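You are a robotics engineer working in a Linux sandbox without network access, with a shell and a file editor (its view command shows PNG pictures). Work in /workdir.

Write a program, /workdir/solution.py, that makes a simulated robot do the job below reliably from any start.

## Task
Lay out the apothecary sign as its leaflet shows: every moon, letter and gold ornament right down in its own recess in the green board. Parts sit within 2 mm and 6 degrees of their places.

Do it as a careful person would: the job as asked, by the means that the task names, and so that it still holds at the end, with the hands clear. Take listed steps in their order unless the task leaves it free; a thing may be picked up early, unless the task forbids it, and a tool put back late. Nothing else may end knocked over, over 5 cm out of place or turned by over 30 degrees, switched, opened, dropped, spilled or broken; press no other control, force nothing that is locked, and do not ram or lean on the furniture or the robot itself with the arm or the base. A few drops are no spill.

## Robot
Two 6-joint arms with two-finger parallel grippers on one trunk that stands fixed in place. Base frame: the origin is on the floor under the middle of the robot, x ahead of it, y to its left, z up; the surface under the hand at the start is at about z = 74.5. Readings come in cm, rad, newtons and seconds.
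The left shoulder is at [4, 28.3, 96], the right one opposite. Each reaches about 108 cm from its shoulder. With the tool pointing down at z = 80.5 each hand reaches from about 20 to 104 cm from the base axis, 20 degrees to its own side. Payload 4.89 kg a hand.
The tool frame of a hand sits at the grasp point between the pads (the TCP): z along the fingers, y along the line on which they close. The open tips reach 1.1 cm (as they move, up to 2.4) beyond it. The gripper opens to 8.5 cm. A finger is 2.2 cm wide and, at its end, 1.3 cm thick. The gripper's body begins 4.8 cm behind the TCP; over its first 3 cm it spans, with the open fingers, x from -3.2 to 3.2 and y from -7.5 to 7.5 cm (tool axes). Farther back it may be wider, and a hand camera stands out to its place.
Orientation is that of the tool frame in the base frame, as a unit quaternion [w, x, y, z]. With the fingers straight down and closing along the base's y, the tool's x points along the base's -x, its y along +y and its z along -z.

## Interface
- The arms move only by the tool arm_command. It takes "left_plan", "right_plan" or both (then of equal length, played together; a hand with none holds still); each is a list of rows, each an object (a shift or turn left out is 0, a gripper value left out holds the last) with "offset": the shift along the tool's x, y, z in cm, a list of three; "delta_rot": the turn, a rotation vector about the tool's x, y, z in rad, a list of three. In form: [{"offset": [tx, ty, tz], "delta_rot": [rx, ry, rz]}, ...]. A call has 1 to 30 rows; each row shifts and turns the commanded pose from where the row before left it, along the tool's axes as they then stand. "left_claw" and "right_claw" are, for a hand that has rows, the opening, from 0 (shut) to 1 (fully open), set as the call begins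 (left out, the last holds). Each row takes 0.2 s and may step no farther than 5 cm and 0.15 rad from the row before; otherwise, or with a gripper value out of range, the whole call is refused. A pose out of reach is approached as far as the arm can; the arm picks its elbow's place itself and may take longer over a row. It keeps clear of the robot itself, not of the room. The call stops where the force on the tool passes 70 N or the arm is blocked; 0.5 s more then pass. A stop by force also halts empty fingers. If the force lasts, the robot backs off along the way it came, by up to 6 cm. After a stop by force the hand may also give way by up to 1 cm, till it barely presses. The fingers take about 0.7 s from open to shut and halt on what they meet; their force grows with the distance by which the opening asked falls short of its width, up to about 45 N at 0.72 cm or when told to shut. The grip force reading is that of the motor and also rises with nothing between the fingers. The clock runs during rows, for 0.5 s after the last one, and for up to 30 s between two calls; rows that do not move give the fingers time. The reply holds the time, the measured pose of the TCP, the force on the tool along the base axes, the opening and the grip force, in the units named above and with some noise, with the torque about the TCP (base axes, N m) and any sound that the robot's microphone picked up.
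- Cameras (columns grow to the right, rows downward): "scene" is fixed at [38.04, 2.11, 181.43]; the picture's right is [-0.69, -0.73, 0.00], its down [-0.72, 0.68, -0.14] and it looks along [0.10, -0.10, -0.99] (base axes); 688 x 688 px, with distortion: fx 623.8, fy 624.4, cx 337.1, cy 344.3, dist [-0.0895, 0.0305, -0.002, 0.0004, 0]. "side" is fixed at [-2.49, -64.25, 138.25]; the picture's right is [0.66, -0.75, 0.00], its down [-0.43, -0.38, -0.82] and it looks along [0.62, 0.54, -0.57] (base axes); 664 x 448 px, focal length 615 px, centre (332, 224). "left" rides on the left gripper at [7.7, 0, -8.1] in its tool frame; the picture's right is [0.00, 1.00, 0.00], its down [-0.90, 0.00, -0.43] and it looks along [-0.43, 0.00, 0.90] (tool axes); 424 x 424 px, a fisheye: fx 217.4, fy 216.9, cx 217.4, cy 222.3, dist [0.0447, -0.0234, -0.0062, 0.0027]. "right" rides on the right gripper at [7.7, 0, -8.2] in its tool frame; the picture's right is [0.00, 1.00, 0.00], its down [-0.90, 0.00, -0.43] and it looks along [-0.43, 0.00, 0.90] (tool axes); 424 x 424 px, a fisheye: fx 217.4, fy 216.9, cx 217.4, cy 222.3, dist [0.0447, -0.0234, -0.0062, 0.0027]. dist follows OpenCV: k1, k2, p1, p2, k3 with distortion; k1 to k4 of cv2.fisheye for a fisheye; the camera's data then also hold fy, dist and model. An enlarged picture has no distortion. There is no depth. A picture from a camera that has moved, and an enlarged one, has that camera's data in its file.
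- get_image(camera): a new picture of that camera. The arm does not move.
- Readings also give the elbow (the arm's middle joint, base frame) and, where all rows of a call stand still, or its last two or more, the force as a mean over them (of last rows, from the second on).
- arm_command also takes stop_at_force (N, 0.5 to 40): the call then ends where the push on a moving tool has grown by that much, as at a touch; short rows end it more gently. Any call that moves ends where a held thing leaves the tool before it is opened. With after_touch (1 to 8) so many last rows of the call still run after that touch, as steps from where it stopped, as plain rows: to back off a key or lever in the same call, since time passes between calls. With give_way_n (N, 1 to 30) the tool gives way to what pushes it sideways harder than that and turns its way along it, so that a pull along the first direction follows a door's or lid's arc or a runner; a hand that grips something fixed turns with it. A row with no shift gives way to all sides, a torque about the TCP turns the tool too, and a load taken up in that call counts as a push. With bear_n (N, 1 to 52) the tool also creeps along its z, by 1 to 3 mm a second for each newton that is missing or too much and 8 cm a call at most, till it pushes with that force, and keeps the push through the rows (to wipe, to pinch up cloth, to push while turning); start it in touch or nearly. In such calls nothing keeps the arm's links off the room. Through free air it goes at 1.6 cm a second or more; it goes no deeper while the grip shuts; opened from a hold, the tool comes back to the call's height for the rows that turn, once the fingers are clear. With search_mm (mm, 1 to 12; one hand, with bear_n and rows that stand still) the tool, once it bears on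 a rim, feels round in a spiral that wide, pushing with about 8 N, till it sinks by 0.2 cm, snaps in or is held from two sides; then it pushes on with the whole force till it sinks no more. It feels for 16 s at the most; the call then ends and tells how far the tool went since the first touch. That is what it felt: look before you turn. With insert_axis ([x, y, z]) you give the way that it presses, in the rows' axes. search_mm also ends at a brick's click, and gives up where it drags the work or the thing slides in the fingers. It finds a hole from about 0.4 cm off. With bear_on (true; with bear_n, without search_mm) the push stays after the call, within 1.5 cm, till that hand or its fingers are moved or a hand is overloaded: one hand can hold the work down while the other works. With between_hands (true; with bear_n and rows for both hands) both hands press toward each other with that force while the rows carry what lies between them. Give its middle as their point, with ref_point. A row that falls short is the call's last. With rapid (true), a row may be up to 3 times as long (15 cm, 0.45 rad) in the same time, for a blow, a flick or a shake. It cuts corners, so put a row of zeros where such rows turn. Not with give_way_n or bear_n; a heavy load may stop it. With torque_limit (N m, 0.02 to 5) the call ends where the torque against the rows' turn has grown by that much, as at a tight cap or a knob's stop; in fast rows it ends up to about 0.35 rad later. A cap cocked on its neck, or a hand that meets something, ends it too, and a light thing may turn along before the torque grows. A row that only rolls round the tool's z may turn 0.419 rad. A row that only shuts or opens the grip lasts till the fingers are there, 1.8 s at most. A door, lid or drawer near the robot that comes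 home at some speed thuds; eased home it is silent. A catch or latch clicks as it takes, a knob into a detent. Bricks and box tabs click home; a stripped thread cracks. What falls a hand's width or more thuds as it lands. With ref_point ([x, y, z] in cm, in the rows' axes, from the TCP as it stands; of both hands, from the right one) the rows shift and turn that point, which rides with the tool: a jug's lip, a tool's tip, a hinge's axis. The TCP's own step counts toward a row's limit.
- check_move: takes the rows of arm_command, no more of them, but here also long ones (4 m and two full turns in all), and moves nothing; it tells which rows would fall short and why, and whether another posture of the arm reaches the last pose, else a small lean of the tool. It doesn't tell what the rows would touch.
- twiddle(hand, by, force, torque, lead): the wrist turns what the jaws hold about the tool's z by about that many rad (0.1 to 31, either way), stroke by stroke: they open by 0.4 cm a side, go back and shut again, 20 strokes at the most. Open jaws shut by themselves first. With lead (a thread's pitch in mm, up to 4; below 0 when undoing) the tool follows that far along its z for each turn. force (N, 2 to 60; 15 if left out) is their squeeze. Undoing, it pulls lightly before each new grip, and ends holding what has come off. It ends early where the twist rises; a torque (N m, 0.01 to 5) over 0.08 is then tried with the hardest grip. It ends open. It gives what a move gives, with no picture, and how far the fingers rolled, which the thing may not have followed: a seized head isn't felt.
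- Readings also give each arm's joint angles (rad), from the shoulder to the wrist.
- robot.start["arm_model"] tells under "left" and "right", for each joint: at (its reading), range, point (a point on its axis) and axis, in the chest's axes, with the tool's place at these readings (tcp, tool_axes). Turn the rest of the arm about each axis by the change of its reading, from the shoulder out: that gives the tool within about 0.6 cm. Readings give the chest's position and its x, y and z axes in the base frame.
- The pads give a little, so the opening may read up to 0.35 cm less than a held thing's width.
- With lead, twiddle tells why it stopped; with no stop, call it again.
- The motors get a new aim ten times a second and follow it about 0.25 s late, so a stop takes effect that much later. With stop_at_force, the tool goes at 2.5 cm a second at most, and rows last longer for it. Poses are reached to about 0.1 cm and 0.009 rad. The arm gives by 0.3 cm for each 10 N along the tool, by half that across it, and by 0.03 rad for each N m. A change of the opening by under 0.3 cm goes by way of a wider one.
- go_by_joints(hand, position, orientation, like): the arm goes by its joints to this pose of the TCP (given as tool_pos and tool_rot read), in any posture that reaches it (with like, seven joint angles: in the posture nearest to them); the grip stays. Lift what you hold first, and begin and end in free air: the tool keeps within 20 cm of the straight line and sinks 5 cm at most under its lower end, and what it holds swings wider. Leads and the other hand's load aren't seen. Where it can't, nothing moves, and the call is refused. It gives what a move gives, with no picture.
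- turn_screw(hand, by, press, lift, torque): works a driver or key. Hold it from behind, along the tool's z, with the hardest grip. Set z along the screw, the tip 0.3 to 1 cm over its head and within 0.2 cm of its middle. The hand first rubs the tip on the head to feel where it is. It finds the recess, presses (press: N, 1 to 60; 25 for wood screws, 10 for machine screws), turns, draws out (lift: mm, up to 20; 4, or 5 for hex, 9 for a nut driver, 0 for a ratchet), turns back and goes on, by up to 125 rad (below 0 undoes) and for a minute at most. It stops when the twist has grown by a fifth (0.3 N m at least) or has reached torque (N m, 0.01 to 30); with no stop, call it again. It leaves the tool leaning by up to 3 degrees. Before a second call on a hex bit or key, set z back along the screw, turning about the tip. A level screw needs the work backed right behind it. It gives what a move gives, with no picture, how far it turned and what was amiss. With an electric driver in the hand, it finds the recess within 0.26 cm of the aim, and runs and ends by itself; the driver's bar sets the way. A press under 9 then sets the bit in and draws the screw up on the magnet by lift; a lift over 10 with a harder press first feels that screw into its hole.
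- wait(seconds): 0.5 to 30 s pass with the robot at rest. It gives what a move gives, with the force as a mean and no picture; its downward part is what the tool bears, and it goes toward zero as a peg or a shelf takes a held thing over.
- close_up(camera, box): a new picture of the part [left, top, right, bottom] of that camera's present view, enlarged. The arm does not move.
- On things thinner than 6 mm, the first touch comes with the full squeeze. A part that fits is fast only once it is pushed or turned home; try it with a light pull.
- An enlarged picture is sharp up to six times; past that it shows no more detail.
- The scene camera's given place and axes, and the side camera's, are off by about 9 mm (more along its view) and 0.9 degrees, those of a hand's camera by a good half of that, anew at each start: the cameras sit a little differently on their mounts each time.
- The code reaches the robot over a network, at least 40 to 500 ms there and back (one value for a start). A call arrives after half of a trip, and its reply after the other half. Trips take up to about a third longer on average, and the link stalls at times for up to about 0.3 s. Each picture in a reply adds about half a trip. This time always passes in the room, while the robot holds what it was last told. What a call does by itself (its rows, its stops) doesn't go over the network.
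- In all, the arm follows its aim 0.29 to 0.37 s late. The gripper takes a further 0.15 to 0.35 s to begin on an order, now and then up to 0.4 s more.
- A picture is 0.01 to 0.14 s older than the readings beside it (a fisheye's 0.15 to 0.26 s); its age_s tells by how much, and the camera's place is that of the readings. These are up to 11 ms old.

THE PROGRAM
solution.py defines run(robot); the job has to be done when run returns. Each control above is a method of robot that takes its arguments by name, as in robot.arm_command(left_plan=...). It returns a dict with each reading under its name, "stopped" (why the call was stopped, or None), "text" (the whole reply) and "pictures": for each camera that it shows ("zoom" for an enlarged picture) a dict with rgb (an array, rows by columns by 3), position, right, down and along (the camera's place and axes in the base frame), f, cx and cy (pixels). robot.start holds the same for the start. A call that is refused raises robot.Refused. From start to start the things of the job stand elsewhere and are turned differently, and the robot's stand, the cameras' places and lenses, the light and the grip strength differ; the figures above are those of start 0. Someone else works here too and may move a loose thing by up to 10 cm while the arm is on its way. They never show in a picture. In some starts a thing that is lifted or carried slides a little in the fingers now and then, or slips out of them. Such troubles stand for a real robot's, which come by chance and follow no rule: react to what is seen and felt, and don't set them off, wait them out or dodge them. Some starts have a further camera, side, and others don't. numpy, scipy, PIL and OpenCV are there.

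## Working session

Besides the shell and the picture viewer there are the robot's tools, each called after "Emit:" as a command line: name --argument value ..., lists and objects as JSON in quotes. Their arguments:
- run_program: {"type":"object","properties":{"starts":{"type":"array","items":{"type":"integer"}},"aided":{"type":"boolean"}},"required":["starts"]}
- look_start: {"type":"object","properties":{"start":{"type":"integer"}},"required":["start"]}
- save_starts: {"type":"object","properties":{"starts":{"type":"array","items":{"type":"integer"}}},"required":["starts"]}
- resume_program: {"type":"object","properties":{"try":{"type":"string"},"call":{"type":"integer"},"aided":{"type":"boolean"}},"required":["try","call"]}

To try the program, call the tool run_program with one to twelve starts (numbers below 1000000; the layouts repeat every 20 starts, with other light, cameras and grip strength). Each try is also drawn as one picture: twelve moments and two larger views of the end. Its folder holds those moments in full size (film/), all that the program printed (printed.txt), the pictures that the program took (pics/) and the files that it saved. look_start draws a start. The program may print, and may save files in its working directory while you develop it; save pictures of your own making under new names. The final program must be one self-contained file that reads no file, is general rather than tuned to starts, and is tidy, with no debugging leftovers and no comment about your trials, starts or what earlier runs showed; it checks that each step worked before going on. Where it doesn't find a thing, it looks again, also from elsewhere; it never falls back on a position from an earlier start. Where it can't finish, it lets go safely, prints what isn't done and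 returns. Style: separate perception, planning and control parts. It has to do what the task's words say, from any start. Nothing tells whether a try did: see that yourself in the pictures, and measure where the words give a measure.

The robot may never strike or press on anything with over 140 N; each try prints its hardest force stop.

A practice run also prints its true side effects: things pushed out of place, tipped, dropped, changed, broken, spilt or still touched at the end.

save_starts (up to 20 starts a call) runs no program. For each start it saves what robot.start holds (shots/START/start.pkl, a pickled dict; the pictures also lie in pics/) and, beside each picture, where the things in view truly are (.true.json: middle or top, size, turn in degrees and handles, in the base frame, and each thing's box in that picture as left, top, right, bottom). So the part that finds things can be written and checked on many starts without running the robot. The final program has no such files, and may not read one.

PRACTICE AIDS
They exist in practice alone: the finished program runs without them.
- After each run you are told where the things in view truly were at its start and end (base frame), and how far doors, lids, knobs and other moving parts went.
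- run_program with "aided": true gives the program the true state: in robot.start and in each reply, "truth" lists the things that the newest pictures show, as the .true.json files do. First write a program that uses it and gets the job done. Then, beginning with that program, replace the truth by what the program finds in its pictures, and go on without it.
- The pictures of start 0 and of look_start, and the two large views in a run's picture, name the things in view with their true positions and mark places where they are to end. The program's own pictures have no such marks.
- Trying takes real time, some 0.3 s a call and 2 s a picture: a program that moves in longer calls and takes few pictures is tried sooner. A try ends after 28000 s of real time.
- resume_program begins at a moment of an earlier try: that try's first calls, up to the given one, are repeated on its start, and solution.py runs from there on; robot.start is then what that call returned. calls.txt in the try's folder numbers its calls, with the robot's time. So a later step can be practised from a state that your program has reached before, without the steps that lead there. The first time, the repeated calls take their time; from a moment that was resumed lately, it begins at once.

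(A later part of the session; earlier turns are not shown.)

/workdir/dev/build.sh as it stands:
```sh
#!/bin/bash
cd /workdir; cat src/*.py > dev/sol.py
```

```bash
cd /workdir && dev/build.sh; cp dev/sol.py solution.py && wc -l solution.py && awk 'length>100' solution.py | wc -l && grep -n -i -E "debug|truth|open\(|pickle|imwrite|trial|start [0-9]" solution.py; python3 -c "import ast;ast.parse(open('solution.py').read());print('ok')"; diff -r src backup/src_v8 && echo same; ls
```

```text
2153 solution.py
0
927:        trials = np.c_[random.choice(self.pale, 400), random.uniform(-np.pi, np.pi, 400)]
929:            trials += random.normal(0, spread, trials.shape)
930:            turns = Rotation.from_euler("z", trials[:, 3:]).as_matrix()
931:            cells = (turns @ points.T + (trials[:, :3] - self.corner)[..., None]) / self.CELL
933:            trials = np.repeat(trials[np.argsort(-scores)[:12]], 16, 0)
934:        return scores.max(), level(*trials[0]) @ posture
ok
same
backup
dev
pics
runs
shots
solution.py
src
start0
```

```bash
cd /workdir && sed -n 1,420p solution.py
```

```text
"""Lay out the apothecary sign: every moon, letter and gold ornament into its own recess.

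Sections: geometry, the kit, perception, planning, control and the job.
Lengths are in cm and angles in rad; a pose is a 4 x 4 matrix in the base frame.
"""
from copy import copy
from dataclasses import dataclass, field, replace
from functools import cached_property, lru_cache
from itertools import product

import cv2
import numpy as np
from scipy import fft
from scipy.ndimage import gaussian_filter1d, map_coordinates, maximum_filter
from scipy.optimize import least_squares, minimize
from scipy.spatial import cKDTree
from scipy.spatial.transform import Rotation

# ======================================================================================
# Geometry
# ======================================================================================


def rigid(shift=(0, 0, 0), turn=(0, 0, 0)):
    """The pose with this shift and this rotation vector."""
    pose = np.eye(4)
    pose[:3, :3] = Rotation.from_rotvec(turn).as_matrix()
    pose[:3, 3] = shift
    return pose


def level(x, y, z, yaw):
    return rigid((x, y, z), (0, 0, yaw))


def raised(pose, by):
    return rigid((0, 0, by)) @ pose


def lifted_to(pose, z):
    return raised(pose, z - pose[2, 3])


def levelled(pose, z=None):
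    """The pose without its tilt, and at another height if one is given."""
    return level(*pose[:2, 3], pose[2, 3] if z is None else z, yaw_of(pose))


def turn_of(pose):
    return Rotation.from_matrix(pose[:3, :3]).as_rotvec()


def yaw_of(pose):
    return float(np.arctan2(pose[1, 0], pose[0, 0]))


def tilt_of(pose, axis=2):
    """How far one of the pose's axes is from pointing up."""
    return float(np.arccos(np.clip(pose[2, axis], -1, 1)))


def wrap(angle):
    return (angle + np.pi) % (2 * np.pi) - np.pi


def inverse(pose):
    return np.linalg.inv(pose)


def at_height(points, z):
    return np.concatenate([points, np.full(points.shape[:-1] + (1,), float(z))], axis=-1)


def carry(pose, points):
    """Points (flat ones lie at z = 0) taken from the pose's frame to its parent's."""
    points = np.asarray(points, float)
    if points.shape[-1] == 2:
        points = at_height(points, 0)
    return points @ pose[:3, :3].T + pose[:3, 3]


def apart(a, b):
    """The level distance between two poses."""
    return float(np.linalg.norm(a[:2, 3] - b[:2, 3]))


def circle(radius, count=16):
    angles = np.linspace(0, 2 * np.pi, count, endpoint=False)
    return radius * np.c_[np.cos(angles), np.sin(angles)]


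def trace(starts, ends, step):
    """Evenly spread points on these segments, with the normals to their right."""
    sides = ends - starts
    lengths = np.linalg.norm(sides, axis=1)
    reached = np.cumsum(lengths)
    marks = np.arange(step / 2, reached[-1], step)
    index = np.searchsorted(reached, marks)
    along = sides[index] / lengths[index, None]
    points = ends[index] - along * (reached[index] - marks)[:, None]
    return points, np.c_[along[:, 1], -along[:, 0]]


def trace_loops(loops, step):
    return trace(np.concatenate(loops), np.concatenate([np.roll(p, -1, 0) for p in loops]), step)


def hull_of(points):
    return cv2.convexHull(np.float32(points))[:, 0].astype(float)


def distance_to(polygon, points):
    """The distance of flat points from a polygon, negative inside it."""
    sides = np.roll(polygon, -1, 0) - polygon
    rel = points[..., None, :] - polygon
    share = np.clip((rel * sides).sum(-1) / (sides * sides).sum(-1), 0, 1)
    distance = np.linalg.norm(rel - share[..., None] * sides, axis=-1).min(-1)
    spans = (rel[..., 1] < 0) != (rel[..., 1] < sides[:, 1])
    left = (sides[:, 0] * rel[..., 1] > sides[:, 1] * rel[..., 0]) == (sides[:, 1] > 0)
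    return np.where((spans & left).sum(-1) % 2 == 1, -distance, distance)


# ======================================================================================
# The kit. Outlines run anticlockwise and are written in tenths of a millimetre.
# A part's frame is under its middle; the board's is on its top face, with y up the sign.
# ======================================================================================

BOARD_THICKNESS = 1.1
RECESS_DEPTH = 0.5
PLAY = 0.075  # between a part and the wall of its recess
BEVEL = 0.08  # on the top edges of the parts and the rims of the recesses


def points_of(text):
    return np.array([pair.split(",") for pair in text.split()], float) / 100


def moon_outline(phase, radius=2.2, tip=0.19, scale=200):
    """A half disc joined to (phase > 0) or hollowed by a half ellipse, with rounded tips."""
    disc = circle(radius, 180)
    disc[disc[:, 0] > 0, 0] *= phase
    middle = radius + 2 * tip
    mask = np.zeros((int(2 * middle * scale),) * 2, np.uint8)
    cv2.fillPoly(mask, [np.round((disc + middle) * scale * 16).astype(np.int32)], 1, shift=4)
    rounding = cv2.getStructuringElement(cv2.MORPH_ELLIPSE, (2 * round(tip * scale) + 1,) * 2)
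    mask = cv2.morphologyEx(mask, cv2.MORPH_OPEN, rounding)
    contour = cv2.findContours(mask, cv2.RETR_EXTERNAL, cv2.CHAIN_APPROX_NONE)[0][0]
    smooth = gaussian_filter1d(contour.astype(np.float32), 5, axis=0, mode="wrap")
    outline = cv2.approxPolyDP(smooth, 1.2, True)[::-1, 0] / scale
    return outline - (outline.min(0) + outline.max(0)) / 2


@dataclass(eq=False)
class Shape:
    name: str
    outline: np.ndarray
    holes: list = field(default_factory=list)
    period: float = 2 * np.pi  # the least turn after which it looks the same; 0 if round
    gold: bool = False
    axis: tuple = (1, 0, 0)  # about which it can be turned over and look the same, if any
    foot: float = 0  # the height from which its walls can be seen

    @cached_property
    def sunk(self):
        """The same as it shows in its recess."""
        return replace(self, foot=0.7 * RECESS_DEPTH)

    @property
    def height(self):
        """The height of the upright walls."""
        return 1.2 if self.gold else 1.3

    @property
    def top(self):
        """The height with any relief."""
        return 1.43 if self.gold else 1.3

    @cached_property
    def body(self):
        """Points that span it: its outline on the underside, then on top."""
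        return np.concatenate([at_height(self.outline, z) for z in (0, self.top)])

    @cached_property
    def centre(self):
        """Its centre of mass."""
        moments = cv2.moments(np.float32(self.outline))
        return np.array([moments["m10"] / moments["m00"], moments["m01"] / moments["m00"],
                         self.height / 2])

    @cached_property
    def tipping(self):
        """The tilt under which it falls flat, whichever way it rolls as it falls."""
        return np.arctan2(-distance_to(hull_of(self.outline), self.centre[:2]), self.height / 2)

    @cached_property
    def radius(self):
        return float(np.linalg.norm(self.outline, axis=1).max())

    @property
    def perimeter(self):
        return sum(cv2.arcLength(np.float32(loop), True) for loop in [self.outline] + self.holes)

    @property
    def mirror(self):
        """The reflection that exchanges its two faces."""
        return rigid((0, 0, self.height)) @ np.diag([1, 1, -1, 1])

    def face_up(self, pose):
        """A pose of it, told with the higher face as the top if either will do."""
        if pose[2, 2] > 0 or self.axis is None:
            return pose
        return pose @ rigid((0, 0, self.height), np.pi * np.array(self.axis))


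FULL = Shape("full moon", moon_outline(1), period=0)
GIBBOUS = Shape("gibbous moon", moon_outline(0.5))
HALF = Shape("half moon", moon_outline(0))
THICK = Shape("thick crescent", moon_outline(-0.25))
CRESCENT = Shape("crescent", moon_outline(-0.455))
THIN = Shape("thin crescent", moon_outline(-0.64))
A = Shape("letter A", points_of("""
    -149,-152 -114,-165 -84,-165 -55,-86 55,-86 84,-165 114,-165 149,-152 31,165 -31,165"""),
          [points_of("0,56 28,-18 -28,-18")], axis=(0, 1, 0))
E = Shape("letter E", points_of("""
    -125,-165 125,-165 125,-99 -59,-99 -59,-33 88,-33 88,33 -59,33 -59,99 125,99 125,165
    -125,165"""))
F = Shape("letter F", points_of("""
    -125,-165 -59,-165 -59,-33 88,-33 88,33 -59,33 -59,99 125,99 125,165 -125,165"""),
          axis=None)
I = Shape("letter I", points_of("""
    -85,-165 85,-165 85,-99 33,-99 33,99 85,99 85,165 -85,165 -85,99 -33,99 -33,-99 -85,-99"""),
          period=np.pi)
R = Shape("letter R", points_of("""
    -130,-165 -64,-165 -64,-43 -33,-43 72,-165 99,-165 130,-138 130,-131 44,-32 80,-6 102,24
    110,60 102,98 79,129 49,149 8,165 -130,165"""),
          [points_of("-64,99 -2,98 32,84 43,62 32,38 -2,24 -64,23")], axis=None)
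S = Shape("letter S", points_of("""
    -77,130 -112,88 -102,40 -52,-13 29,-47 67,-73 54,-86 24,-102 -21,-92 -103,-57 -129,-118
    -33,-160 9,-166 54,-152 95,-126 129,-89 122,-42 73,7 -13,43 -40,69 -15,86 9,94 99,62
    125,121 41,162 -2,166"""), axis=None)
CREST = Shape("gold crest", points_of("""
    -386,-133 -377,-190 -359,-208 350,-250 368,-242 379,-228 386,-208 385,-166 355,-95 183,115
    74,219 39,243 5,250 -40,241 -176,142 -334,-34 -369,-88"""), gold=True, axis=None)
LEFT_SCROLL = Shape("left gold scroll", points_of("""
    293,197 247,237 212,248 -79,221 -116,195 -175,131 -276,-77 -293,-134 -309,-207 -294,-231
    -254,-248 -219,-245 -138,-212 42,-111 259,42 293,76 306,105 309,129 307,163"""),
                    gold=True, axis=None)
RIGHT_SCROLL = Shape("right gold scroll", points_of("""
    -284,207 -309,160 -310,119 -300,87 -273,53 -240,28 -25,-123 141,-213 224,-246 248,-248
    283,-237 305,-222 310,-197 308,-176 231,25 171,139 116,207 75,230 -208,248 -252,233"""),
                     gold=True, axis=None)


@dataclass(eq=False)
class Seat:
    """A recess: the shape that it takes and where that lies on the board."""
    shape: Shape
    x: float
    y: float

    @property
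    def pose(self):
        return level(self.x, self.y, -RECESS_DEPTH, 0)


# The leaflet's steps. Within a step, parts that need room at their sides come first.
STEPS = [
    [Seat(HALF, -2.98, -5.93), Seat(GIBBOUS, -8.18, -6.19), Seat(FULL, -12.98, -6.72)],
    [Seat(THIN, 12.58, -6.77), Seat(CRESCENT, 7.44, -6.22), Seat(THICK, 2.24, -5.95)],
    [Seat(S, 9.86, -0.5), Seat(A, -6.48, -0.5), Seat(E, 5.92, -0.5), Seat(I, 3.13, -0.5),
     Seat(R, 0.26, -0.5), Seat(E, -3.09, -0.5), Seat(F, -9.7, -0.5), Seat(A, 0, 4.3)],
    [Seat(CREST, 0, 9.61), Seat(LEFT_SCROLL, -9.81, 5.47), Seat(RIGHT_SCROLL, 9.82, 5.47)],
]
SEATS = [seat for step in STEPS for seat in step]
SHAPES = list(dict.fromkeys(seat.shape for seat in SEATS))

_HALF_BOARD = points_of("""
    1800,-1404 1800,-4 1720,120 1580,160 1528,381 1403,600 1257,674 1101,862 880,958 618,960
    507,997 403,1159 204,1257""")
BOARD_OUTLINE = np.concatenate([_HALF_BOARD, [[0, 13.96]], _HALF_BOARD[::-1] * [-1, 1]])
BEADING = [points_of("1610,-1330 1750,-1330 1750,-50 1610,-50") * [side, 1] for side in (1, -1)]
BEADING_HEIGHT = 0.25

# The printed word: its field, and its straight edges (two points each, white on their left).
PRINT_FIELD = points_of("-1400,-1280 1400,-1280 1400,-1020 -1400,-1020")
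PRINT = points_of("""
    -1301,-1031 -1385,-1251 -1326,-1164 -1292,-1074 -1328,-1197 -1248,-1197 -1279,-1083
    -1250,-1163 -1152,-1251 -1235,-1031 -1232,-1283 -1137,-1283 -1085,-1059 -1085,-1250
    -1005,-1021 -1105,-1021 -1106,-1283 -991,-1284 -1024,-1144 -1023,-1058 -468,-1053
    -468,-1244 -496,-1282 -375,-1282 -320,-1020 -551,-1021 -404,-1244 -405,-1058 -263,-1053
    -263,-1168 -188,-1020 -283,-1020 -274,-1283 -179,-1282 -116,-1282 -11,-1282 -17,-1020
    -107,-1020 -30,-1245 -30,-1060 47,-1058 47,-1248 225,-1019 35,-1020 34,-1282 239,-1282
    210,-1258 125,-1260 677,-1029 593,-1248 653,-1161 685,-1076 697,-1077 727,-1157 828,-1248
    744,-1028 755,-1280 840,-1280 894,-1051 894,-1246 872,-1280 978,-1280 991,-1018 886,-1018
    958,-1134 958,-1054 998,-1182 1055,-1270 1112,-1250 1059,-1177 1260,-1020 1150,-1018
    1175,-1054 1242,-1171 1290,-1132 1246,-1054 1217,-1282 1332,-1282 1349,-1052 1304,-1136
    1315,-1169 1377,-1055""").reshape(-1, 2, 2)

# The leaflet is a card that leans back. Its frame is on the table under the middle of its
# lower edge, with y to the back. Its print is given coarsely, from dark (#) to white (.).
LEAFLET_FACE = rigid((0, 0, 0.6), (np.radians(60), 0, 0))
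LEAFLET_WIDTH, LEAFLET_HEIGHT = 42.0, 29.7
LEAFLET_PRINT = """
    ....+..+.++.................  .+++++.++++.................  ......++.+.+.++.+.+.++......
    .....+++......+......+......  ............+++++++.........  .........+++++++++++....+...
    ..+##+..+++++++++++++.++++..  .######.+++++++++++++++++#+.  .######.+++++++++++++++++++.
    .....++.+++++++++++++....++.  ..................+++.......  +++++++..........+++++++++..
    ............+.........+.....  .........+####+.....+###+...  ..+++...+#######...#######..
    ..++++..#########.########+.  .++++++.########+.#########.  .++++++.+++#####+.#########.
    ..................#########.  ..................+++++++++.""".split()

# ======================================================================================
# Perception
# ======================================================================================

LEVEL, UPRIGHT, FREE = [0, 1, 5], [0, 1, 2, 5], [0, 1, 2, 3, 4, 5]  # freedoms of a fit
RED, GREEN, BLUE = range(3)
SEARCH_CELL = 0.18  # the grain at which pictures are searched for parts
SQUARE_ENOUGH = 0.42  # the least squareness at which a face is of use
FLOOR_COLOUR = np.array([172, 141, 95])  # of the wood in a recess, well lit and well exposed


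def blur(image, sigma):
    return cv2.GaussianBlur(image, (0, 0), sigma)


def camera_pose(picture):
    axes = np.array([picture["right"], picture["down"], picture["along"]], float).T
    return rigid(picture["position"], Rotation.from_matrix(axes).as_rotvec())


def to_pixels(lens, points):
    """Where points, given in a camera's own frame, appear in its picture."""
    depth = np.maximum(points[..., 2], 1e-3)
    x, y = points[..., 0] / depth, points[..., 1] / depth
    r2 = x * x + y * y
    if lens.get("model") == "fisheye":
        r = np.sqrt(r2) + 1e-9
        angle = np.arctan(r)
        gain = angle / r * np.polyval([*lens["dist"][::-1], 1], angle ** 2)
        x, y = x * gain, y * gain
    elif lens.get("model") == "radial":
        k1, k2, p1, p2, k3 = lens["dist"]
        gain = np.polyval([k3, k2, k1, 1], np.minimum(r2, 1))
        x, y = (x * gain + 2 * p1 * x * y + p2 * (r2 + 2 * x * x),
                y * gain + p1 * (r2 + 2 * y * y) + 2 * p2 * x * y)
    return np.stack([lens["cx"] + lens["f"] * x, lens["cy"] + lens.get("fy", lens["f"]) * y], -1)


class View:
    """A picture and its camera. The error is the camera's true pose in its reported one; the
    gains undo its exposure and colour cast."""

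    def __init__(self, picture, error=np.eye(4), gains=1):
        self.lens = picture
        self.reported = camera_pose(picture)
        self.pose = self.reported @ error
        self.rgb = blur(np.asarray(picture["rgb"], np.float32) * np.float32(gains), 0.6)
        self.usable = np.pad(np.ones(np.array(self.rgb.shape[:2]) - 4, np.uint8), 2)

    @property
    def eye(self):
        return self.pose[:3, 3]

    def eye_in(self, pose):
        return carry(inverse(pose), self.eye)

    def squareness(self, pose):
        """How squarely the pose's x-y plane is seen, from either side: 0 edge on, 1 head on."""
        eye = self.eye_in(pose)
        return abs(eye[2]) / np.linalg.norm(eye)

    def pixel_size(self, point):
        return float(np.linalg.norm(point - self.eye)) / self.lens["f"]

    def project(self, points):
        pixels = to_pixels(self.lens, carry(inverse(self.pose), points))
        return np.clip(pixels, -1e4, 1e4).astype(np.float32)

    def ignore(self, points):
        """Leave out what is hidden by the body that these points span."""
        cv2.fillConvexPoly(self.usable, cv2.convexHull(self.project(points).astype(np.int32)), 0)

    def sample(self, grid):
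        """The colours at a grid of points, and which of the points are seen."""
        pixels = self.project(grid)
        colours = cv2.remap(self.rgb, pixels, None, cv2.INTER_LINEAR, None, cv2.BORDER_REPLICATE)
        return colours, cv2.remap(self.usable, pixels, None, cv2.INTER_NEAREST) > 0

    def flatten(self, pose, half, cell):
        """The same on a square in the pose's x-y plane: columns along x and rows along y."""
        count = 2 * round(half / cell) + 1
        fine = int(np.clip(round(cell / self.pixel_size(pose[:3, 3]) / 1.5), 1, 4))
        marks = (np.arange(count * fine) - (count * fine - 1) / 2) * cell / fine
        colours, seen = self.sample(carry(pose, np.stack(np.meshgrid(marks, marks), -1)))
        return (cv2.resize(colours, (count, count), interpolation=cv2.INTER_AREA),
                seen.reshape(count, fine, count, fine).all((1, 3)))


def excess(colours, first, second):
    """By what share one colour channel passes another; shade hardly changes that."""
    a, b = colours[..., first], colours[..., second]
    return (a - b) / (a + b + 12)


def ramp(values, low, high):
    return np.clip((values - low) / (high - low), 0, 1)


# ---- Exact poses, by laying a model's edges on those of a picture ---------------------
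# A model gives its edges as seen from an eye, and the tones that change across them, in
# units of the least change that counts. A single tone has to fall in the normal's direction.


def near_face(shape, eye):
    """The frame of a part in which the face that this eye sees is on top."""
    return np.eye(4) if eye[2] > shape.height / 2 else shape.mirror


class PartEdges:
```

Emit:
run_program --starts '[500,501,502,503,505,506,509,510,511,515,516,517]'

```text
start 500: the program ran to its end; ended at 1076 s after 472 calls; force stops 0; side effects: none; picture: runs/038_start500/film.png
truly, at the start (base frame, cm): recessed sign board middle [61.2, -7.5, 75.2], turned -90.0 degrees; full moon middle [46.1, 30.1, 75.1], turned 55.0 degrees; gibbous moon middle [44.1, -37.6, 75.1], turned 88.0 degrees; half moon middle [56.3, -47.7, 75.1], turned -46.0 degrees; thick crescent moon middle [47.0, 14.4, 75.1], turned -65.0 degrees; crescent moon middle [58.6, -32.5, 75.1], turned 25.0 degrees; thin crescent moon middle [54.1, 19.8, 75.1], turned -30.0 degrees; sign letter a middle [70.6, 20.7, 75.1], turned 7.0 degrees; sign letter f middle [60.2, 14.0, 75.1], turned -81.0 degrees; sign letter a middle [54.0, -40.8, 75.1], turned 32.0 degrees; sign letter e middle [55.8, 29.9, 75.1], turned -9.0 degrees; sign letter r middle [46.3, 22.9, 75.1], turned -178.0 degrees; sign letter i middle [63.0, -41.2, 75.1], turned 57.0 degrees; sign letter e middle [51.9, -29.1, 75.1], turned -154.0 degrees; sign letter s middle [50.0, -35.0, 75.1], turned -64.0 degrees; gold scroll middle [72.9, -36.6, 75.2], turned -162.0 degrees
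truly, at the end (base frame, cm): recessed sign board middle [61.2, -7.5, 75.2], turned -90.0 degrees; full moon middle [54.6, 5.6, 75.7], turned -67.0 degrees; gibbous moon middle [55.1, 0.8, 75.7], turned -89.0 degrees; half moon middle [55.3, -4.5, 75.7], turned -91.0 degrees; thick crescent moon middle [55.2, -9.7, 75.7], turned -90.0 degrees; crescent moon middle [55.0, -14.8, 75.7], turned -90.0 degrees; thin crescent moon middle [54.4, -20.0, 75.7], turned -91.0 degrees; sign letter a middle [60.7, -0.9, 75.7], turned -90.0 degrees; sign letter f middle [60.8, 2.2, 75.7], turned -90.0 degrees; sign letter a middle [65.5, -7.4, 75.7], turned -90.0 degrees; sign letter e middle [60.7, -4.3, 75.7], turned -90.0 degrees; sign letter r middle [60.8, -7.7, 75.7], turned -90.0 degrees; sign letter i middle [60.8, -10.6, 75.7], turned 90.0 degrees; sign letter e middle [60.7, -13.4, 75.7], turned -90.0 degrees; sign letter s middle [60.7, -17.2, 75.7], turned -90.0 degrees; gold scroll middle [66.8, 2.4, 75.8], turned -91.0 degrees
The sign is laid out.

start 501: the program ran to its end; ended at 873 s after 427 calls; force stops 0; side effects: none; picture: runs/038_start501/film.png
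truly, at the start (base frame, cm): recessed sign board middle [64.9, -2.5, 75.2], turned -91.0 degrees; full moon middle [53.6, 37.3, 75.1], turned 127.0 degrees; gibbous moon middle [50.9, -26.3, 75.1], turned -178.0 degrees; half moon middle [51.2, -34.4, 75.1], turned -109.0 degrees; thick crescent moon middle [47.6, 22.2, 75.1], turned 58.0 degrees; crescent moon middle [46.9, -18.4, 75.1], turned 34.0 degrees; thin crescent moon middle [60.4, 33.0, 75.1], turned 34.0 degrees; sign letter a middle [74.4, 36.6, 75.1], turned -61.0 degrees; sign letter f middle [57.7, 24.6, 75.1], turned -80.0 degrees; sign letter a middle [50.8, -44.0, 75.1], turned 162.0 degrees; sign letter e middle [71.1, 30.5, 75.1], turned -127.0 degrees; sign letter r middle [46.7, 32.6, 75.1], turned 163.0 degrees; sign letter i middle [60.6, -38.5, 75.1], turned 37.0 degrees; sign letter e middle [60.4, -30.6, 75.1], turned 98.0 degrees; sign letter s middle [45.8, -10.3, 75.1], turned -162.0 degrees; gold scroll middle [70.1, -28.0, 75.2], turned 85.0 degrees
truly, at the end (base frame, cm): recessed sign board middle [64.9, -2.4, 75.2], turned -91.0 degrees; full moon middle [58.5, 10.7, 75.7], turned 7.0 degrees; gibbous moon middle [58.9, 5.8, 75.7], turned -92.0 degrees; half moon middle [59.1, 0.6, 75.7], turned -91.0 degrees; thick crescent moon middle [58.8, -4.5, 75.7], turned -91.0 degrees; crescent moon middle [58.5, -9.8, 75.7], turned -91.0 degrees; thin crescent moon middle [57.9, -14.9, 75.7], turned -92.0 degrees; sign letter a middle [64.5, 4.1, 75.7], turned -93.0 degrees; sign letter f middle [64.6, 7.3, 75.7], turned -91.0 degrees; sign letter a middle [69.1, -2.5, 75.7], turned -91.0 degrees; sign letter e middle [64.4, 0.7, 75.7], turned -92.0 degrees; sign letter r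 middle [64.4, -2.7, 75.7], turned -91.0 degrees; sign letter i middle [64.3, -5.5, 75.7], turned 89.0 degrees; sign letter e middle [64.3, -8.3, 75.7], turned -91.0 degrees; sign letter s middle [64.2, -12.2, 75.7], turned -91.0 degrees; gold scroll middle [70.5, 7.3, 75.8], turned -92.0 degrees
The sign is laid out.

start 502: the program ran to its end; ended at 1060 s after 457 calls; force stops 0; side effects: none; picture: runs/038_start502/film.png
truly, at the start (base frame, cm): recessed sign board middle [67.1, -7.6, 75.2], turned -91.0 degrees; full moon middle [51.3, 32.8, 75.1], turned -114.0 degrees; gibbous moon middle [51.2, -38.9, 75.1], turned -115.0 degrees; half moon middle [59.7, -41.3, 75.1], turned 151.0 degrees; thick crescent moon middle [53.9, 16.4, 75.1], turned -160.0 degrees; crescent moon middle [64.5, -30.2, 75.1], turned 116.0 degrees; thin crescent moon middle [59.1, 16.8, 75.1], turned -81.0 degrees; sign letter a middle [76.4, 31.1, 75.1], turned 141.0 degrees; sign letter f middle [71.1, 13.9, 75.1], turned -104.0 degrees; sign letter a middle [58.7, -49.1, 75.1], turned 53.0 degrees; sign letter e middle [58.0, 30.5, 75.1], turned -41.0 degrees; sign letter r middle [50.7, 22.8, 75.1], turned 4.0 degrees; sign letter i middle [69.4, -49.4, 75.1], turned -57.0 degrees; sign letter e middle [57.0, -35.3, 75.1], turned 14.0 degrees; sign letter s middle [48.5, -18.9, 75.1], turned -124.0 degrees; gold scroll middle [78.2, -33.7, 75.2], turned -98.0 degrees
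truly, at the end (base frame, cm): recessed sign board middle [67.2, -7.6, 75.2], turned -91.0 degrees; full moon middle [60.7, 5.5, 75.7], turned 124.0 degrees; gibbous moon middle [61.1, 0.6, 75.7], turned -92.0 degrees; half moon middle [61.3, -4.5, 75.7], turned -92.0 degrees; thick crescent moon middle [61.1, -9.7, 75.7], turned -91.0 degrees; crescent moon middle [60.8, -14.9, 75.7], turned -90.0 degrees; thin crescent moon middle [60.1, -20.0, 75.7], turned -92.0 degrees; sign letter a middle [66.7, -1.0, 75.7], turned -90.0 degrees; sign letter f middle [66.8, 2.1, 75.7], turned -91.0 degrees; sign letter a middle [71.4, -7.7, 75.7], turned -91.0 degrees; sign letter e middle [66.7, -4.5, 75.7], turned -90.0 degrees; sign letter r middle [66.6, -7.9, 75.7], turned -91.0 degrees; sign letter i middle [66.6, -10.7, 75.7], turned 89.0 degrees; sign letter e middle [66.6, -13.4, 75.7], turned -91.0 degrees; sign letter s middle [66.5, -17.4, 75.7], turned -91.0 degrees; gold scroll middle [72.8, 2.1, 75.8], turned -91.0 degrees
The sign is laid out.

start 503: the program ran to its end; ended at 1077 s after 503 calls; force stops 0; side effects: none; picture: runs/038_start503/film.png
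truly, at the start (base frame, cm): recessed sign board middle [56.2, -2.5, 75.2], turned -90.0 degrees; full moon middle [45.3, 34.6, 75.1], turned 51.0 degrees; gibbous moon middle [44.9, -34.6, 75.1], turned -17.0 degrees; half moon middle [50.4, -41.9, 75.1], turned 11.0 degrees; thick crescent moon middle [37.5, 18.6, 75.1], turned -51.0 degrees; crescent moon middle [58.5, -25.2, 75.1], turned -171.0 degrees; thin crescent moon middle [52.1, 30.2, 75.1], turned -38.0 degrees; sign letter a middle [71.1, 34.4, 75.1], turned -124.0 degrees; sign letter f middle [54.4, 20.5, 75.1], turned -51.0 degrees; sign letter a middle [44.2, -42.9, 75.1], turned -102.0 degrees; sign letter e middle [57.2, 35.5, 75.1], turned 104.0 degrees; sign letter r middle [44.2, 20.4, 75.1], turned -173.0 degrees; sign letter i middle [59.9, -42.3, 75.1], turned 131.0 degrees; sign letter e middle [52.9, -31.3, 75.1], turned -109.0 degrees; sign letter s middle [46.4, -28.2, 75.1], turned -142.0 degrees; gold scroll middle [62.8, -32.0, 75.2], turned 90.0 degrees
truly, at the end (base frame, cm): recessed sign board middle [56.2, -2.5, 75.2], turned -90.0 degrees; full moon middle [49.5, 10.5, 75.7], turned -71.0 degrees; gibbous moon middle [50.0, 5.8, 75.7], turned -91.0 degrees; half moon middle [50.3, 0.6, 75.7], turned -90.0 degrees; thick crescent moon middle [50.2, -4.7, 75.7], turned -90.0 degrees; crescent moon middle [50.0, -9.8, 75.7], turned -90.0 degrees; thin crescent moon middle [49.4, -15.0, 75.7], turned -90.0 degrees; sign letter a middle [55.6, 4.1, 75.7], turned -90.0 degrees; sign letter f middle [55.7, 7.3, 75.7], turned -90.0 degrees; sign letter a middle [60.4, -2.5, 75.7], turned -91.0 degrees; sign letter e middle [55.7, 0.7, 75.7], turned -90.0 degrees; sign letter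 r middle [55.7, -2.7, 75.7], turned -90.0 degrees; sign letter i middle [55.7, -5.6, 75.7], turned -90.0 degrees; sign letter e middle [55.6, -8.4, 75.7], turned -90.0 degrees; sign letter s middle [55.7, -12.3, 75.7], turned -89.0 degrees; gold scroll middle [61.7, 7.4, 75.8], turned -90.0 degrees
The sign is laid out.

start 505: the program ran to its end; ended at 1386 s after 654 calls; force stops 0; side effects: none; picture: runs/038_start505/film.png
truly, at the start (base frame, cm): recessed sign board middle [66.6, -2.5, 75.2], turned -90.0 degrees; full moon middle [58.2, 35.3, 75.1], turned -13.0 degrees; gibbous moon middle [54.9, -36.6, 75.1], turned -77.0 degrees; half moon middle [60.6, -43.0, 75.1], turned -78.0 degrees; thick crescent moon middle [49.2, 19.0, 75.1], turned -2.0 degrees; crescent moon middle [58.8, -25.4, 75.1], turned 88.0 degrees; thin crescent moon middle [64.8, 28.8, 75.1], turned -67.0 degrees; sign letter a middle [70.5, 31.1, 75.1], turned -82.0 degrees; sign letter f middle [61.5, 21.5, 75.1], turned -73.0 degrees; sign letter a middle [47.9, -34.0, 75.1], turned 173.0 degrees; sign letter e middle [64.3, 34.5, 75.1], turned -178.0 degrees; sign letter r middle [53.4, 29.5, 75.1], turned 79.0 degrees; sign letter i middle [67.1, -35.5, 75.1], turned 108.0 degrees; sign letter e middle [69.9, -24.8, 75.1], turned -4.0 degrees; sign letter s middle [49.1, -26.8, 75.1], turned 169.0 degrees; gold scroll middle [74.1, -31.9, 75.2], turned -7.0 degrees
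truly, at the end (base frame, cm): recessed sign board middle [66.6, -2.6, 75.2], turned -90.0 degrees; full moon middle [59.9, 10.4, 75.7], turned -136.0 degrees; gibbous moon middle [60.5, 5.6, 75.7], turned -90.0 degrees; half moon middle [60.7, 0.4, 75.7], turned -90.0 degrees; thick crescent moon middle [60.7, -4.8, 75.7], turned -89.0 degrees; crescent moon middle [60.5, -10.0, 75.7], turned -91.0 degrees; thin crescent moon middle [59.9, -15.2, 75.7], turned -90.0 degrees; sign letter a middle [66.1, 4.0, 75.7], turned -90.0 degrees; sign letter f middle [66.1, 7.1, 75.7], turned -89.0 degrees; sign letter a middle [70.9, -2.5, 75.7], turned -90.0 degrees; sign letter e middle [66.2, 0.5, 75.7], turned -90.0 degrees; sign letter r middle [66.1, -2.8, 75.7], turned -91.0 degrees; sign letter i middle [66.1, -5.7, 75.7], turned -90.0 degrees; sign letter e middle [66.2, -8.5, 75.7], turned -90.0 degrees; sign letter s middle [66.1, -12.4, 75.7], turned -90.0 degrees; gold scroll middle [72.2, 7.2, 75.8], turned -90.0 degrees
The sign is laid out.

start 506: the program ran to its end; ended at 920 s after 440 calls; force stops 0; side effects: none; picture: runs/038_start506/film.png
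truly, at the start (base frame, cm): recessed sign board middle [50.3, 4.8, 75.2], turned -91.0 degrees; full moon middle [40.0, 44.4, 75.1], turned -91.0 degrees; gibbous moon middle [38.6, -23.9, 75.1], turned 177.0 degrees; half moon middle [49.1, -33.3, 75.1], turned -165.0 degrees; thick crescent moon middle [38.0, 28.0, 75.1], turned -77.0 degrees; crescent moon middle [53.3, -21.5, 75.1], turned -32.0 degrees; thin crescent moon middle [44.6, 29.6, 75.1], turned -132.0 degrees; sign letter a middle [74.0, 35.1, 75.1], turned -160.0 degrees; sign letter f middle [54.8, 27.4, 75.1], turned 37.0 degrees; sign letter a middle [41.8, -31.6, 75.1], turned -24.0 degrees; sign letter e middle [47.6, 43.5, 75.1], turned 42.0 degrees; sign letter r middle [39.9, 37.1, 75.1], turned 176.0 degrees; sign letter i middle [57.3, -33.0, 75.1], turned -86.0 degrees; sign letter e middle [46.9, -25.6, 75.1], turned -91.0 degrees; sign letter s middle [45.6, -19.6, 75.1], turned 129.0 degrees; gold scroll middle [62.6, -22.1, 75.2], turned 173.0 degrees
truly, at the end (base frame, cm): recessed sign board middle [50.3, 4.8, 75.2], turned -91.0 degrees; full moon middle [43.8, 17.8, 75.7], turned 146.0 degrees; gibbous moon middle [44.3, 13.1, 75.7], turned -92.0 degrees; half moon middle [44.4, 7.8, 75.7], turned -92.0 degrees; thick crescent moon middle [44.4, 2.6, 75.7], turned -91.0 degrees; crescent moon middle [43.9, -2.5, 75.7], turned -91.0 degrees; thin crescent moon middle [43.4, -7.7, 75.7], turned -92.0 degrees; sign letter a middle [49.9, 11.3, 75.7], turned -90.0 degrees; sign letter f middle [49.9, 14.4, 75.7], turned -91.0 degrees; sign letter a middle [54.6, 4.7, 75.7], turned -90.0 degrees; sign letter e middle [49.8, 7.9, 75.7], turned -90.0 degrees; sign letter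 r middle [49.8, 4.6, 75.7], turned -91.0 degrees; sign letter i middle [49.8, 1.6, 75.7], turned 89.0 degrees; sign letter e middle [49.8, -1.1, 75.7], turned -90.0 degrees; sign letter s middle [49.7, -5.1, 75.7], turned -91.0 degrees; gold scroll middle [56.0, 14.6, 75.8], turned -91.0 degrees
The sign is laid out.

start 509: the program ran to its end; ended at 799 s after 412 calls; force stops 0; side effects: none; picture: runs/038_start509/film.png
truly, at the start (base frame, cm): recessed sign board middle [69.0, 2.7, 75.2], turned -90.0 degrees; full moon middle [54.4, 40.6, 75.1], turned -60.0 degrees; gibbous moon middle [54.6, -27.6, 75.1], turned 168.0 degrees; half moon middle [74.1, -30.7, 75.1], turned 43.0 degrees; thick crescent moon middle [52.5, 27.2, 75.1], turned -74.0 degrees; crescent moon middle [61.3, -26.2, 75.1], turned 124.0 degrees; thin crescent moon middle [62.4, 25.7, 75.1], turned 14.0 degrees; sign letter a middle [77.9, 40.9, 75.1], turned 146.0 degrees; sign letter f middle [60.5, 30.5, 75.1], turned -86.0 degrees; sign letter a middle [60.3, -35.4, 75.1], turned -103.0 degrees; sign letter e middle [65.9, 43.9, 75.1], turned 151.0 degrees; sign letter r middle [54.1, 33.2, 75.1], turned 20.0 degrees; sign letter i middle [89.5, -33.1, 75.1], turned 60.0 degrees; sign letter e middle [69.2, -24.6, 75.1], turned -177.0 degrees; sign letter s middle [58.0, -19.2, 75.1], turned 62.0 degrees; gold scroll middle [79.7, -22.1, 75.2], turned -66.0 degrees
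truly, at the end (base frame, cm): recessed sign board middle [69.0, 2.7, 75.2], turned -90.0 degrees; full moon middle [62.3, 15.7, 75.7], turned 176.0 degrees; gibbous moon middle [62.8, 10.9, 75.7], turned -91.0 degrees; half moon middle [63.1, 5.7, 75.7], turned -90.0 degrees; thick crescent moon middle [63.1, 0.5, 75.7], turned -90.0 degrees; crescent moon middle [62.9, -4.7, 75.7], turned -90.0 degrees; thin crescent moon middle [62.3, -9.9, 75.7], turned -91.0 degrees; sign letter a middle [68.5, 9.3, 75.7], turned -89.0 degrees; sign letter f middle [68.5, 12.4, 75.7], turned -90.0 degrees; sign letter a middle [73.4, 2.8, 75.7], turned -89.0 degrees; sign letter e middle [68.4, 5.9, 75.7], turned -90.0 degrees; sign letter r middle [68.6, 2.5, 75.7], turned -90.0 degrees; sign letter i middle [68.5, -0.3, 75.7], turned 90.0 degrees; sign letter e middle [68.5, -3.2, 75.7], turned -90.0 degrees; sign letter s middle [68.5, -7.1, 75.7], turned -89.0 degrees; gold scroll middle [74.5, 12.6, 75.8], turned -90.0 degrees
The sign is laid out.

start 510: the program ran to its end; ended at 1018 s after 456 calls; force stops 0; side effects: none; picture: runs/038_start510/film.png
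truly, at the start (base frame, cm): recessed sign board middle [61.2, 7.5, 75.2], turned -90.0 degrees; full moon middle [46.8, 44.0, 75.1], turned 3.0 degrees; gibbous moon middle [53.3, -15.9, 75.1], turned 75.0 degrees; half moon middle [57.5, -28.3, 75.1], turned -109.0 degrees; thick crescent moon middle [44.1, 29.2, 75.1], turned 93.0 degrees; crescent moon middle [61.0, -16.1, 75.1], turned 54.0 degrees; thin crescent moon middle [64.4, 42.4, 75.1], turned 101.0 degrees; sign letter a middle [76.8, 33.3, 75.1], turned 6.0 degrees; sign letter f middle [52.4, 30.6, 75.1], turned -56.0 degrees; sign letter a middle [47.9, -29.6, 75.1], turned -112.0 degrees; sign letter e middle [53.2, 47.3, 75.1], turned 120.0 degrees; sign letter r middle [47.9, 37.2, 75.1], turned -124.0 degrees; sign letter i middle [76.4, -24.0, 75.1], turned -21.0 degrees; sign letter e middle [57.6, -22.2, 75.1], turned 9.0 degrees; sign letter s middle [52.6, -21.7, 75.1], turned -111.0 degrees; gold scroll middle [71.4, -16.2, 75.2], turned 55.0 degrees
truly, at the end (base frame, cm): recessed sign board middle [61.2, 7.5, 75.2], turned -90.0 degrees; full moon middle [54.5, 20.5, 75.7], turned -147.0 degrees; gibbous moon middle [55.0, 15.7, 75.7], turned -92.0 degrees; half moon middle [55.3, 10.5, 75.7], turned -90.0 degrees; thick crescent moon middle [55.2, 5.2, 75.7], turned -90.0 degrees; crescent moon middle [55.0, 0.1, 75.7], turned -91.0 degrees; thin crescent moon middle [54.4, -5.0, 75.7], turned -90.0 degrees; sign letter a middle [60.7, 13.9, 75.7], turned -90.0 degrees; sign letter f middle [60.8, 17.2, 75.7], turned -90.0 degrees; sign letter a middle [65.5, 7.5, 75.7], turned -89.0 degrees; sign letter e middle [60.7, 10.6, 75.7], turned -90.0 degrees; sign letter r middle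 [60.7, 7.2, 75.7], turned -90.0 degrees; sign letter i middle [60.7, 4.4, 75.7], turned 90.0 degrees; sign letter e middle [60.8, 1.6, 75.7], turned -90.0 degrees; sign letter s middle [60.7, -2.3, 75.7], turned -90.0 degrees; gold scroll middle [66.7, 17.3, 75.8], turned -90.0 degrees
The sign is laid out.

start 511: the program ran to its end; ended at 945 s after 483 calls; force stops 0; side effects: none; picture: runs/038_start511/film.png
truly, at the start (base frame, cm): recessed sign board middle [58.0, 9.7, 75.2], turned -92.0 degrees; full moon middle [41.0, 46.2, 75.1], turned -81.0 degrees; gibbous moon middle [47.6, -22.3, 75.1], turned -29.0 degrees; half moon middle [68.9, -24.9, 75.1], turned -89.0 degrees; thick crescent moon middle [44.1, 32.1, 75.1], turned 120.0 degrees; crescent moon middle [54.6, -17.4, 75.1], turned -129.0 degrees; thin crescent moon middle [46.3, 38.2, 75.1], turned -3.0 degrees; sign letter a middle [70.4, 47.5, 75.1], turned 111.0 degrees; sign letter f middle [53.8, 34.8, 75.1], turned 77.0 degrees; sign letter a middle [46.4, -31.3, 75.1], turned 132.0 degrees; sign letter e middle [51.5, 45.5, 75.1], turned 126.0 degrees; sign letter r middle [40.9, 39.3, 75.1], turned -133.0 degrees; sign letter i middle [75.7, -29.9, 75.1], turned -174.0 degrees; sign letter e middle [65.2, -14.7, 75.1], turned -32.0 degrees; sign letter s middle [41.5, -16.7, 75.1], turned -111.0 degrees; gold scroll middle [59.5, -27.6, 75.2], turned -136.0 degrees
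truly, at the end (base frame, cm): recessed sign board middle [58.1, 9.7, 75.2], turned -92.0 degrees; full moon middle [51.8, 22.8, 75.7], turned -147.0 degrees; gibbous moon middle [52.3, 18.1, 75.7], turned -93.0 degrees; half moon middle [52.3, 12.8, 75.7], turned -92.0 degrees; thick crescent moon middle [52.1, 7.7, 75.7], turned -92.0 degrees; crescent moon middle [51.7, 2.4, 75.7], turned -93.0 degrees; thin crescent moon middle [50.9, -2.7, 75.7], turned -93.0 degrees; sign letter a middle [57.8, 16.2, 75.7], turned -91.0 degrees; sign letter f middle [57.9, 19.5, 75.7], turned -92.0 degrees; sign letter a middle [62.4, 9.5, 75.7], turned -92.0 degrees; sign letter e middle [57.8, 12.8, 75.7], turned -92.0 degrees; sign letter r middle [57.6, 9.5, 75.7], turned -92.0 degrees; sign letter i middle [57.5, 6.5, 75.7], turned -92.0 degrees; sign letter e middle [57.5, 3.7, 75.7], turned -92.0 degrees; sign letter s middle [57.3, -0.1, 75.7], turned -92.0 degrees; gold scroll middle [63.9, 19.3, 75.8], turned -93.0 degrees
The sign is laid out.

start 515: the program ran to its end; ended at 1014 s after 469 calls; force stops 0; side effects: none; picture: runs/038_start515/film.png
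truly, at the start (base frame, cm): recessed sign board middle [51.2, 7.5, 75.2], turned -90.0 degrees; full moon middle [39.6, 42.7, 75.1], turned 89.0 degrees; gibbous moon middle [40.8, -19.4, 75.1], turned -69.0 degrees; half moon middle [40.8, -30.1, 75.1], turned -55.0 degrees; thick crescent moon middle [34.6, 29.9, 75.1], turned 53.0 degrees; crescent moon middle [57.2, -14.1, 75.1], turned -73.0 degrees; thin crescent moon middle [52.3, 32.9, 75.1], turned 157.0 degrees; sign letter a middle [53.0, 46.2, 75.1], turned -13.0 degrees; sign letter f middle [47.3, 30.0, 75.1], turned -66.0 degrees; sign letter a middle [33.7, -30.2, 75.1], turned 47.0 degrees; sign letter e middle [51.8, 38.5, 75.1], turned 83.0 degrees; sign letter r middle [41.0, 36.4, 75.1], turned 19.0 degrees; sign letter i middle [55.9, -29.9, 75.1], turned 114.0 degrees; sign letter e middle [54.5, -22.2, 75.1], turned -50.0 degrees; sign letter s middle [33.6, -18.7, 75.1], turned -120.0 degrees; gold scroll middle [73.1, -18.2, 75.2], turned 48.0 degrees
truly, at the end (base frame, cm): recessed sign board middle [51.2, 7.5, 75.2], turned -90.0 degrees; full moon middle [44.5, 20.4, 75.7], turned -62.0 degrees; gibbous moon middle [45.0, 15.7, 75.7], turned -90.0 degrees; half moon middle [45.3, 10.5, 75.7], turned -92.0 degrees; thick crescent moon middle [45.1, 5.3, 75.7], turned -89.0 degrees; crescent moon middle [45.0, 0.1, 75.7], turned -92.0 degrees; thin crescent moon middle [44.4, -5.1, 75.7], turned -92.0 degrees; sign letter a middle [50.7, 13.9, 75.7], turned -90.0 degrees; sign letter f middle [50.6, 17.2, 75.7], turned -90.0 degrees; sign letter a middle [55.5, 7.5, 75.7], turned -90.0 degrees; sign letter e middle [50.7, 10.6, 75.7], turned -90.0 degrees; sign letter r middle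 [50.7, 7.2, 75.7], turned -90.0 degrees; sign letter i middle [50.6, 4.5, 75.7], turned -90.0 degrees; sign letter e middle [50.6, 1.5, 75.7], turned -90.0 degrees; sign letter s middle [50.6, -2.3, 75.7], turned -89.0 degrees; gold scroll middle [56.7, 17.3, 75.8], turned -91.0 degrees
The sign is laid out.

start 516: the program ran to its end; ended at 971 s after 437 calls; force stops 0; side effects: none; picture: runs/038_start516/film.png
truly, at the start (base frame, cm): recessed sign board middle [58.4, 7.8, 75.2], turned -87.0 degrees; full moon middle [41.9, 48.6, 75.1], turned -145.0 degrees; gibbous moon middle [45.3, -20.6, 75.1], turned -180.0 degrees; half moon middle [51.9, -30.1, 75.1], turned -129.0 degrees; thick crescent moon middle [42.4, 33.9, 75.1], turned -81.0 degrees; crescent moon middle [53.5, -21.0, 75.1], turned 98.0 degrees; thin crescent moon middle [45.9, 38.2, 75.1], turned 104.0 degrees; sign letter a middle [67.4, 41.2, 75.1], turned -115.0 degrees; sign letter f middle [53.1, 30.9, 75.1], turned -34.0 degrees; sign letter a middle [57.9, -15.1, 75.1], turned -169.0 degrees; sign letter e middle [52.3, 42.7, 75.1], turned -168.0 degrees; sign letter r middle [39.4, 39.7, 75.1], turned -22.0 degrees; sign letter i middle [80.3, -22.5, 75.1], turned 91.0 degrees; sign letter e middle [63.1, -23.9, 75.1], turned -78.0 degrees; sign letter s middle [39.1, -11.1, 75.1], turned 47.0 degrees; gold scroll middle [61.0, -30.9, 75.2], turned 148.0 degrees
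truly, at the end (base frame, cm): recessed sign board middle [58.2, 7.8, 75.2], turned -87.0 degrees; full moon middle [50.8, 20.4, 75.7], turned 95.0 degrees; gibbous moon middle [51.6, 15.6, 75.7], turned -88.0 degrees; half moon middle [52.2, 10.5, 75.7], turned -87.0 degrees; thick crescent moon middle [52.3, 5.3, 75.7], turned -88.0 degrees; crescent moon middle [52.3, 0.1, 75.7], turned -88.0 degrees; thin crescent moon middle [52.0, -5.1, 75.7], turned -85.0 degrees; sign letter a middle [57.4, 14.2, 75.7], turned -87.0 degrees; sign letter f middle [57.2, 17.4, 75.7], turned -87.0 degrees; sign letter a middle [62.4, 8.0, 75.7], turned -87.0 degrees; sign letter e middle [57.5, 10.9, 75.7], turned -87.0 degrees; sign letter r middle [57.7, 7.4, 75.7], turned -87.0 degrees; sign letter i middle [57.9, 4.6, 75.7], turned -88.0 degrees; sign letter e middle [58.0, 1.8, 75.7], turned -87.0 degrees; sign letter s middle [58.2, -2.1, 75.7], turned -87.0 degrees; gold scroll middle [63.2, 17.8, 75.8], turned -87.0 degrees
The sign is laid out.

start 517: the program ran to its end; ended at 1271 s after 577 calls; force stops 0; side effects: none; picture: runs/038_start517/film.png
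truly, at the start (base frame, cm): recessed sign board middle [63.7, 6.8, 75.2], turned -93.0 degrees; full moon middle [43.3, 44.3, 75.1], turned 157.0 degrees; gibbous moon middle [50.7, -21.8, 75.1], turned 107.0 degrees; half moon middle [50.3, -31.5, 75.1], turned 30.0 degrees; thick crescent moon middle [50.5, 31.9, 75.1], turned -97.0 degrees; crescent moon middle [60.6, -15.9, 75.1], turned -154.0 degrees; thin crescent moon middle [57.0, 34.0, 75.1], turned -120.0 degrees; sign letter a middle [71.4, 42.8, 75.1], turned 97.0 degrees; sign letter f middle [64.4, 32.7, 75.1], turned 92.0 degrees; sign letter a middle [44.1, -26.5, 75.1], turned 146.0 degrees; sign letter e middle [54.7, 43.0, 75.1], turned -31.0 degrees; sign letter r middle [46.8, 37.7, 75.1], turned -31.0 degrees; sign letter i middle [65.5, -31.8, 75.1], turned -28.0 degrees; sign letter e middle [65.4, -25.3, 75.1], turned 109.0 degrees; sign letter s middle [48.8, -15.3, 75.1], turned -122.0 degrees; gold scroll middle [69.2, -17.2, 75.2], turned -17.0 degrees
truly, at the end (base frame, cm): recessed sign board middle [63.7, 6.8, 75.2], turned -93.0 degrees; full moon middle [57.6, 20.0, 75.7], turned 32.0 degrees; gibbous moon middle [57.9, 15.3, 75.7], turned -92.0 degrees; half moon middle [57.8, 10.0, 75.7], turned -93.0 degrees; thick crescent moon middle [57.6, 4.9, 75.7], turned -93.0 degrees; crescent moon middle [57.2, -0.3, 75.7], turned -93.0 degrees; thin crescent moon middle [56.4, -5.5, 75.7], turned -94.0 degrees; sign letter a middle [63.5, 13.3, 75.7], turned -93.0 degrees; sign letter f middle [63.6, 16.5, 75.7], turned -93.0 degrees; sign letter a middle [68.0, 6.6, 75.7], turned -92.0 degrees; sign letter e middle [63.4, 9.9, 75.7], turned -92.0 degrees; sign letter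 r middle [63.1, 6.6, 75.7], turned -93.0 degrees; sign letter i middle [63.0, 3.8, 75.7], turned 87.0 degrees; sign letter e middle [62.9, 0.9, 75.7], turned -92.0 degrees; sign letter s middle [62.7, -3.0, 75.7], turned -92.0 degrees; gold scroll middle [69.7, 16.3, 75.8], turned -93.0 degrees
The sign is laid out.
```

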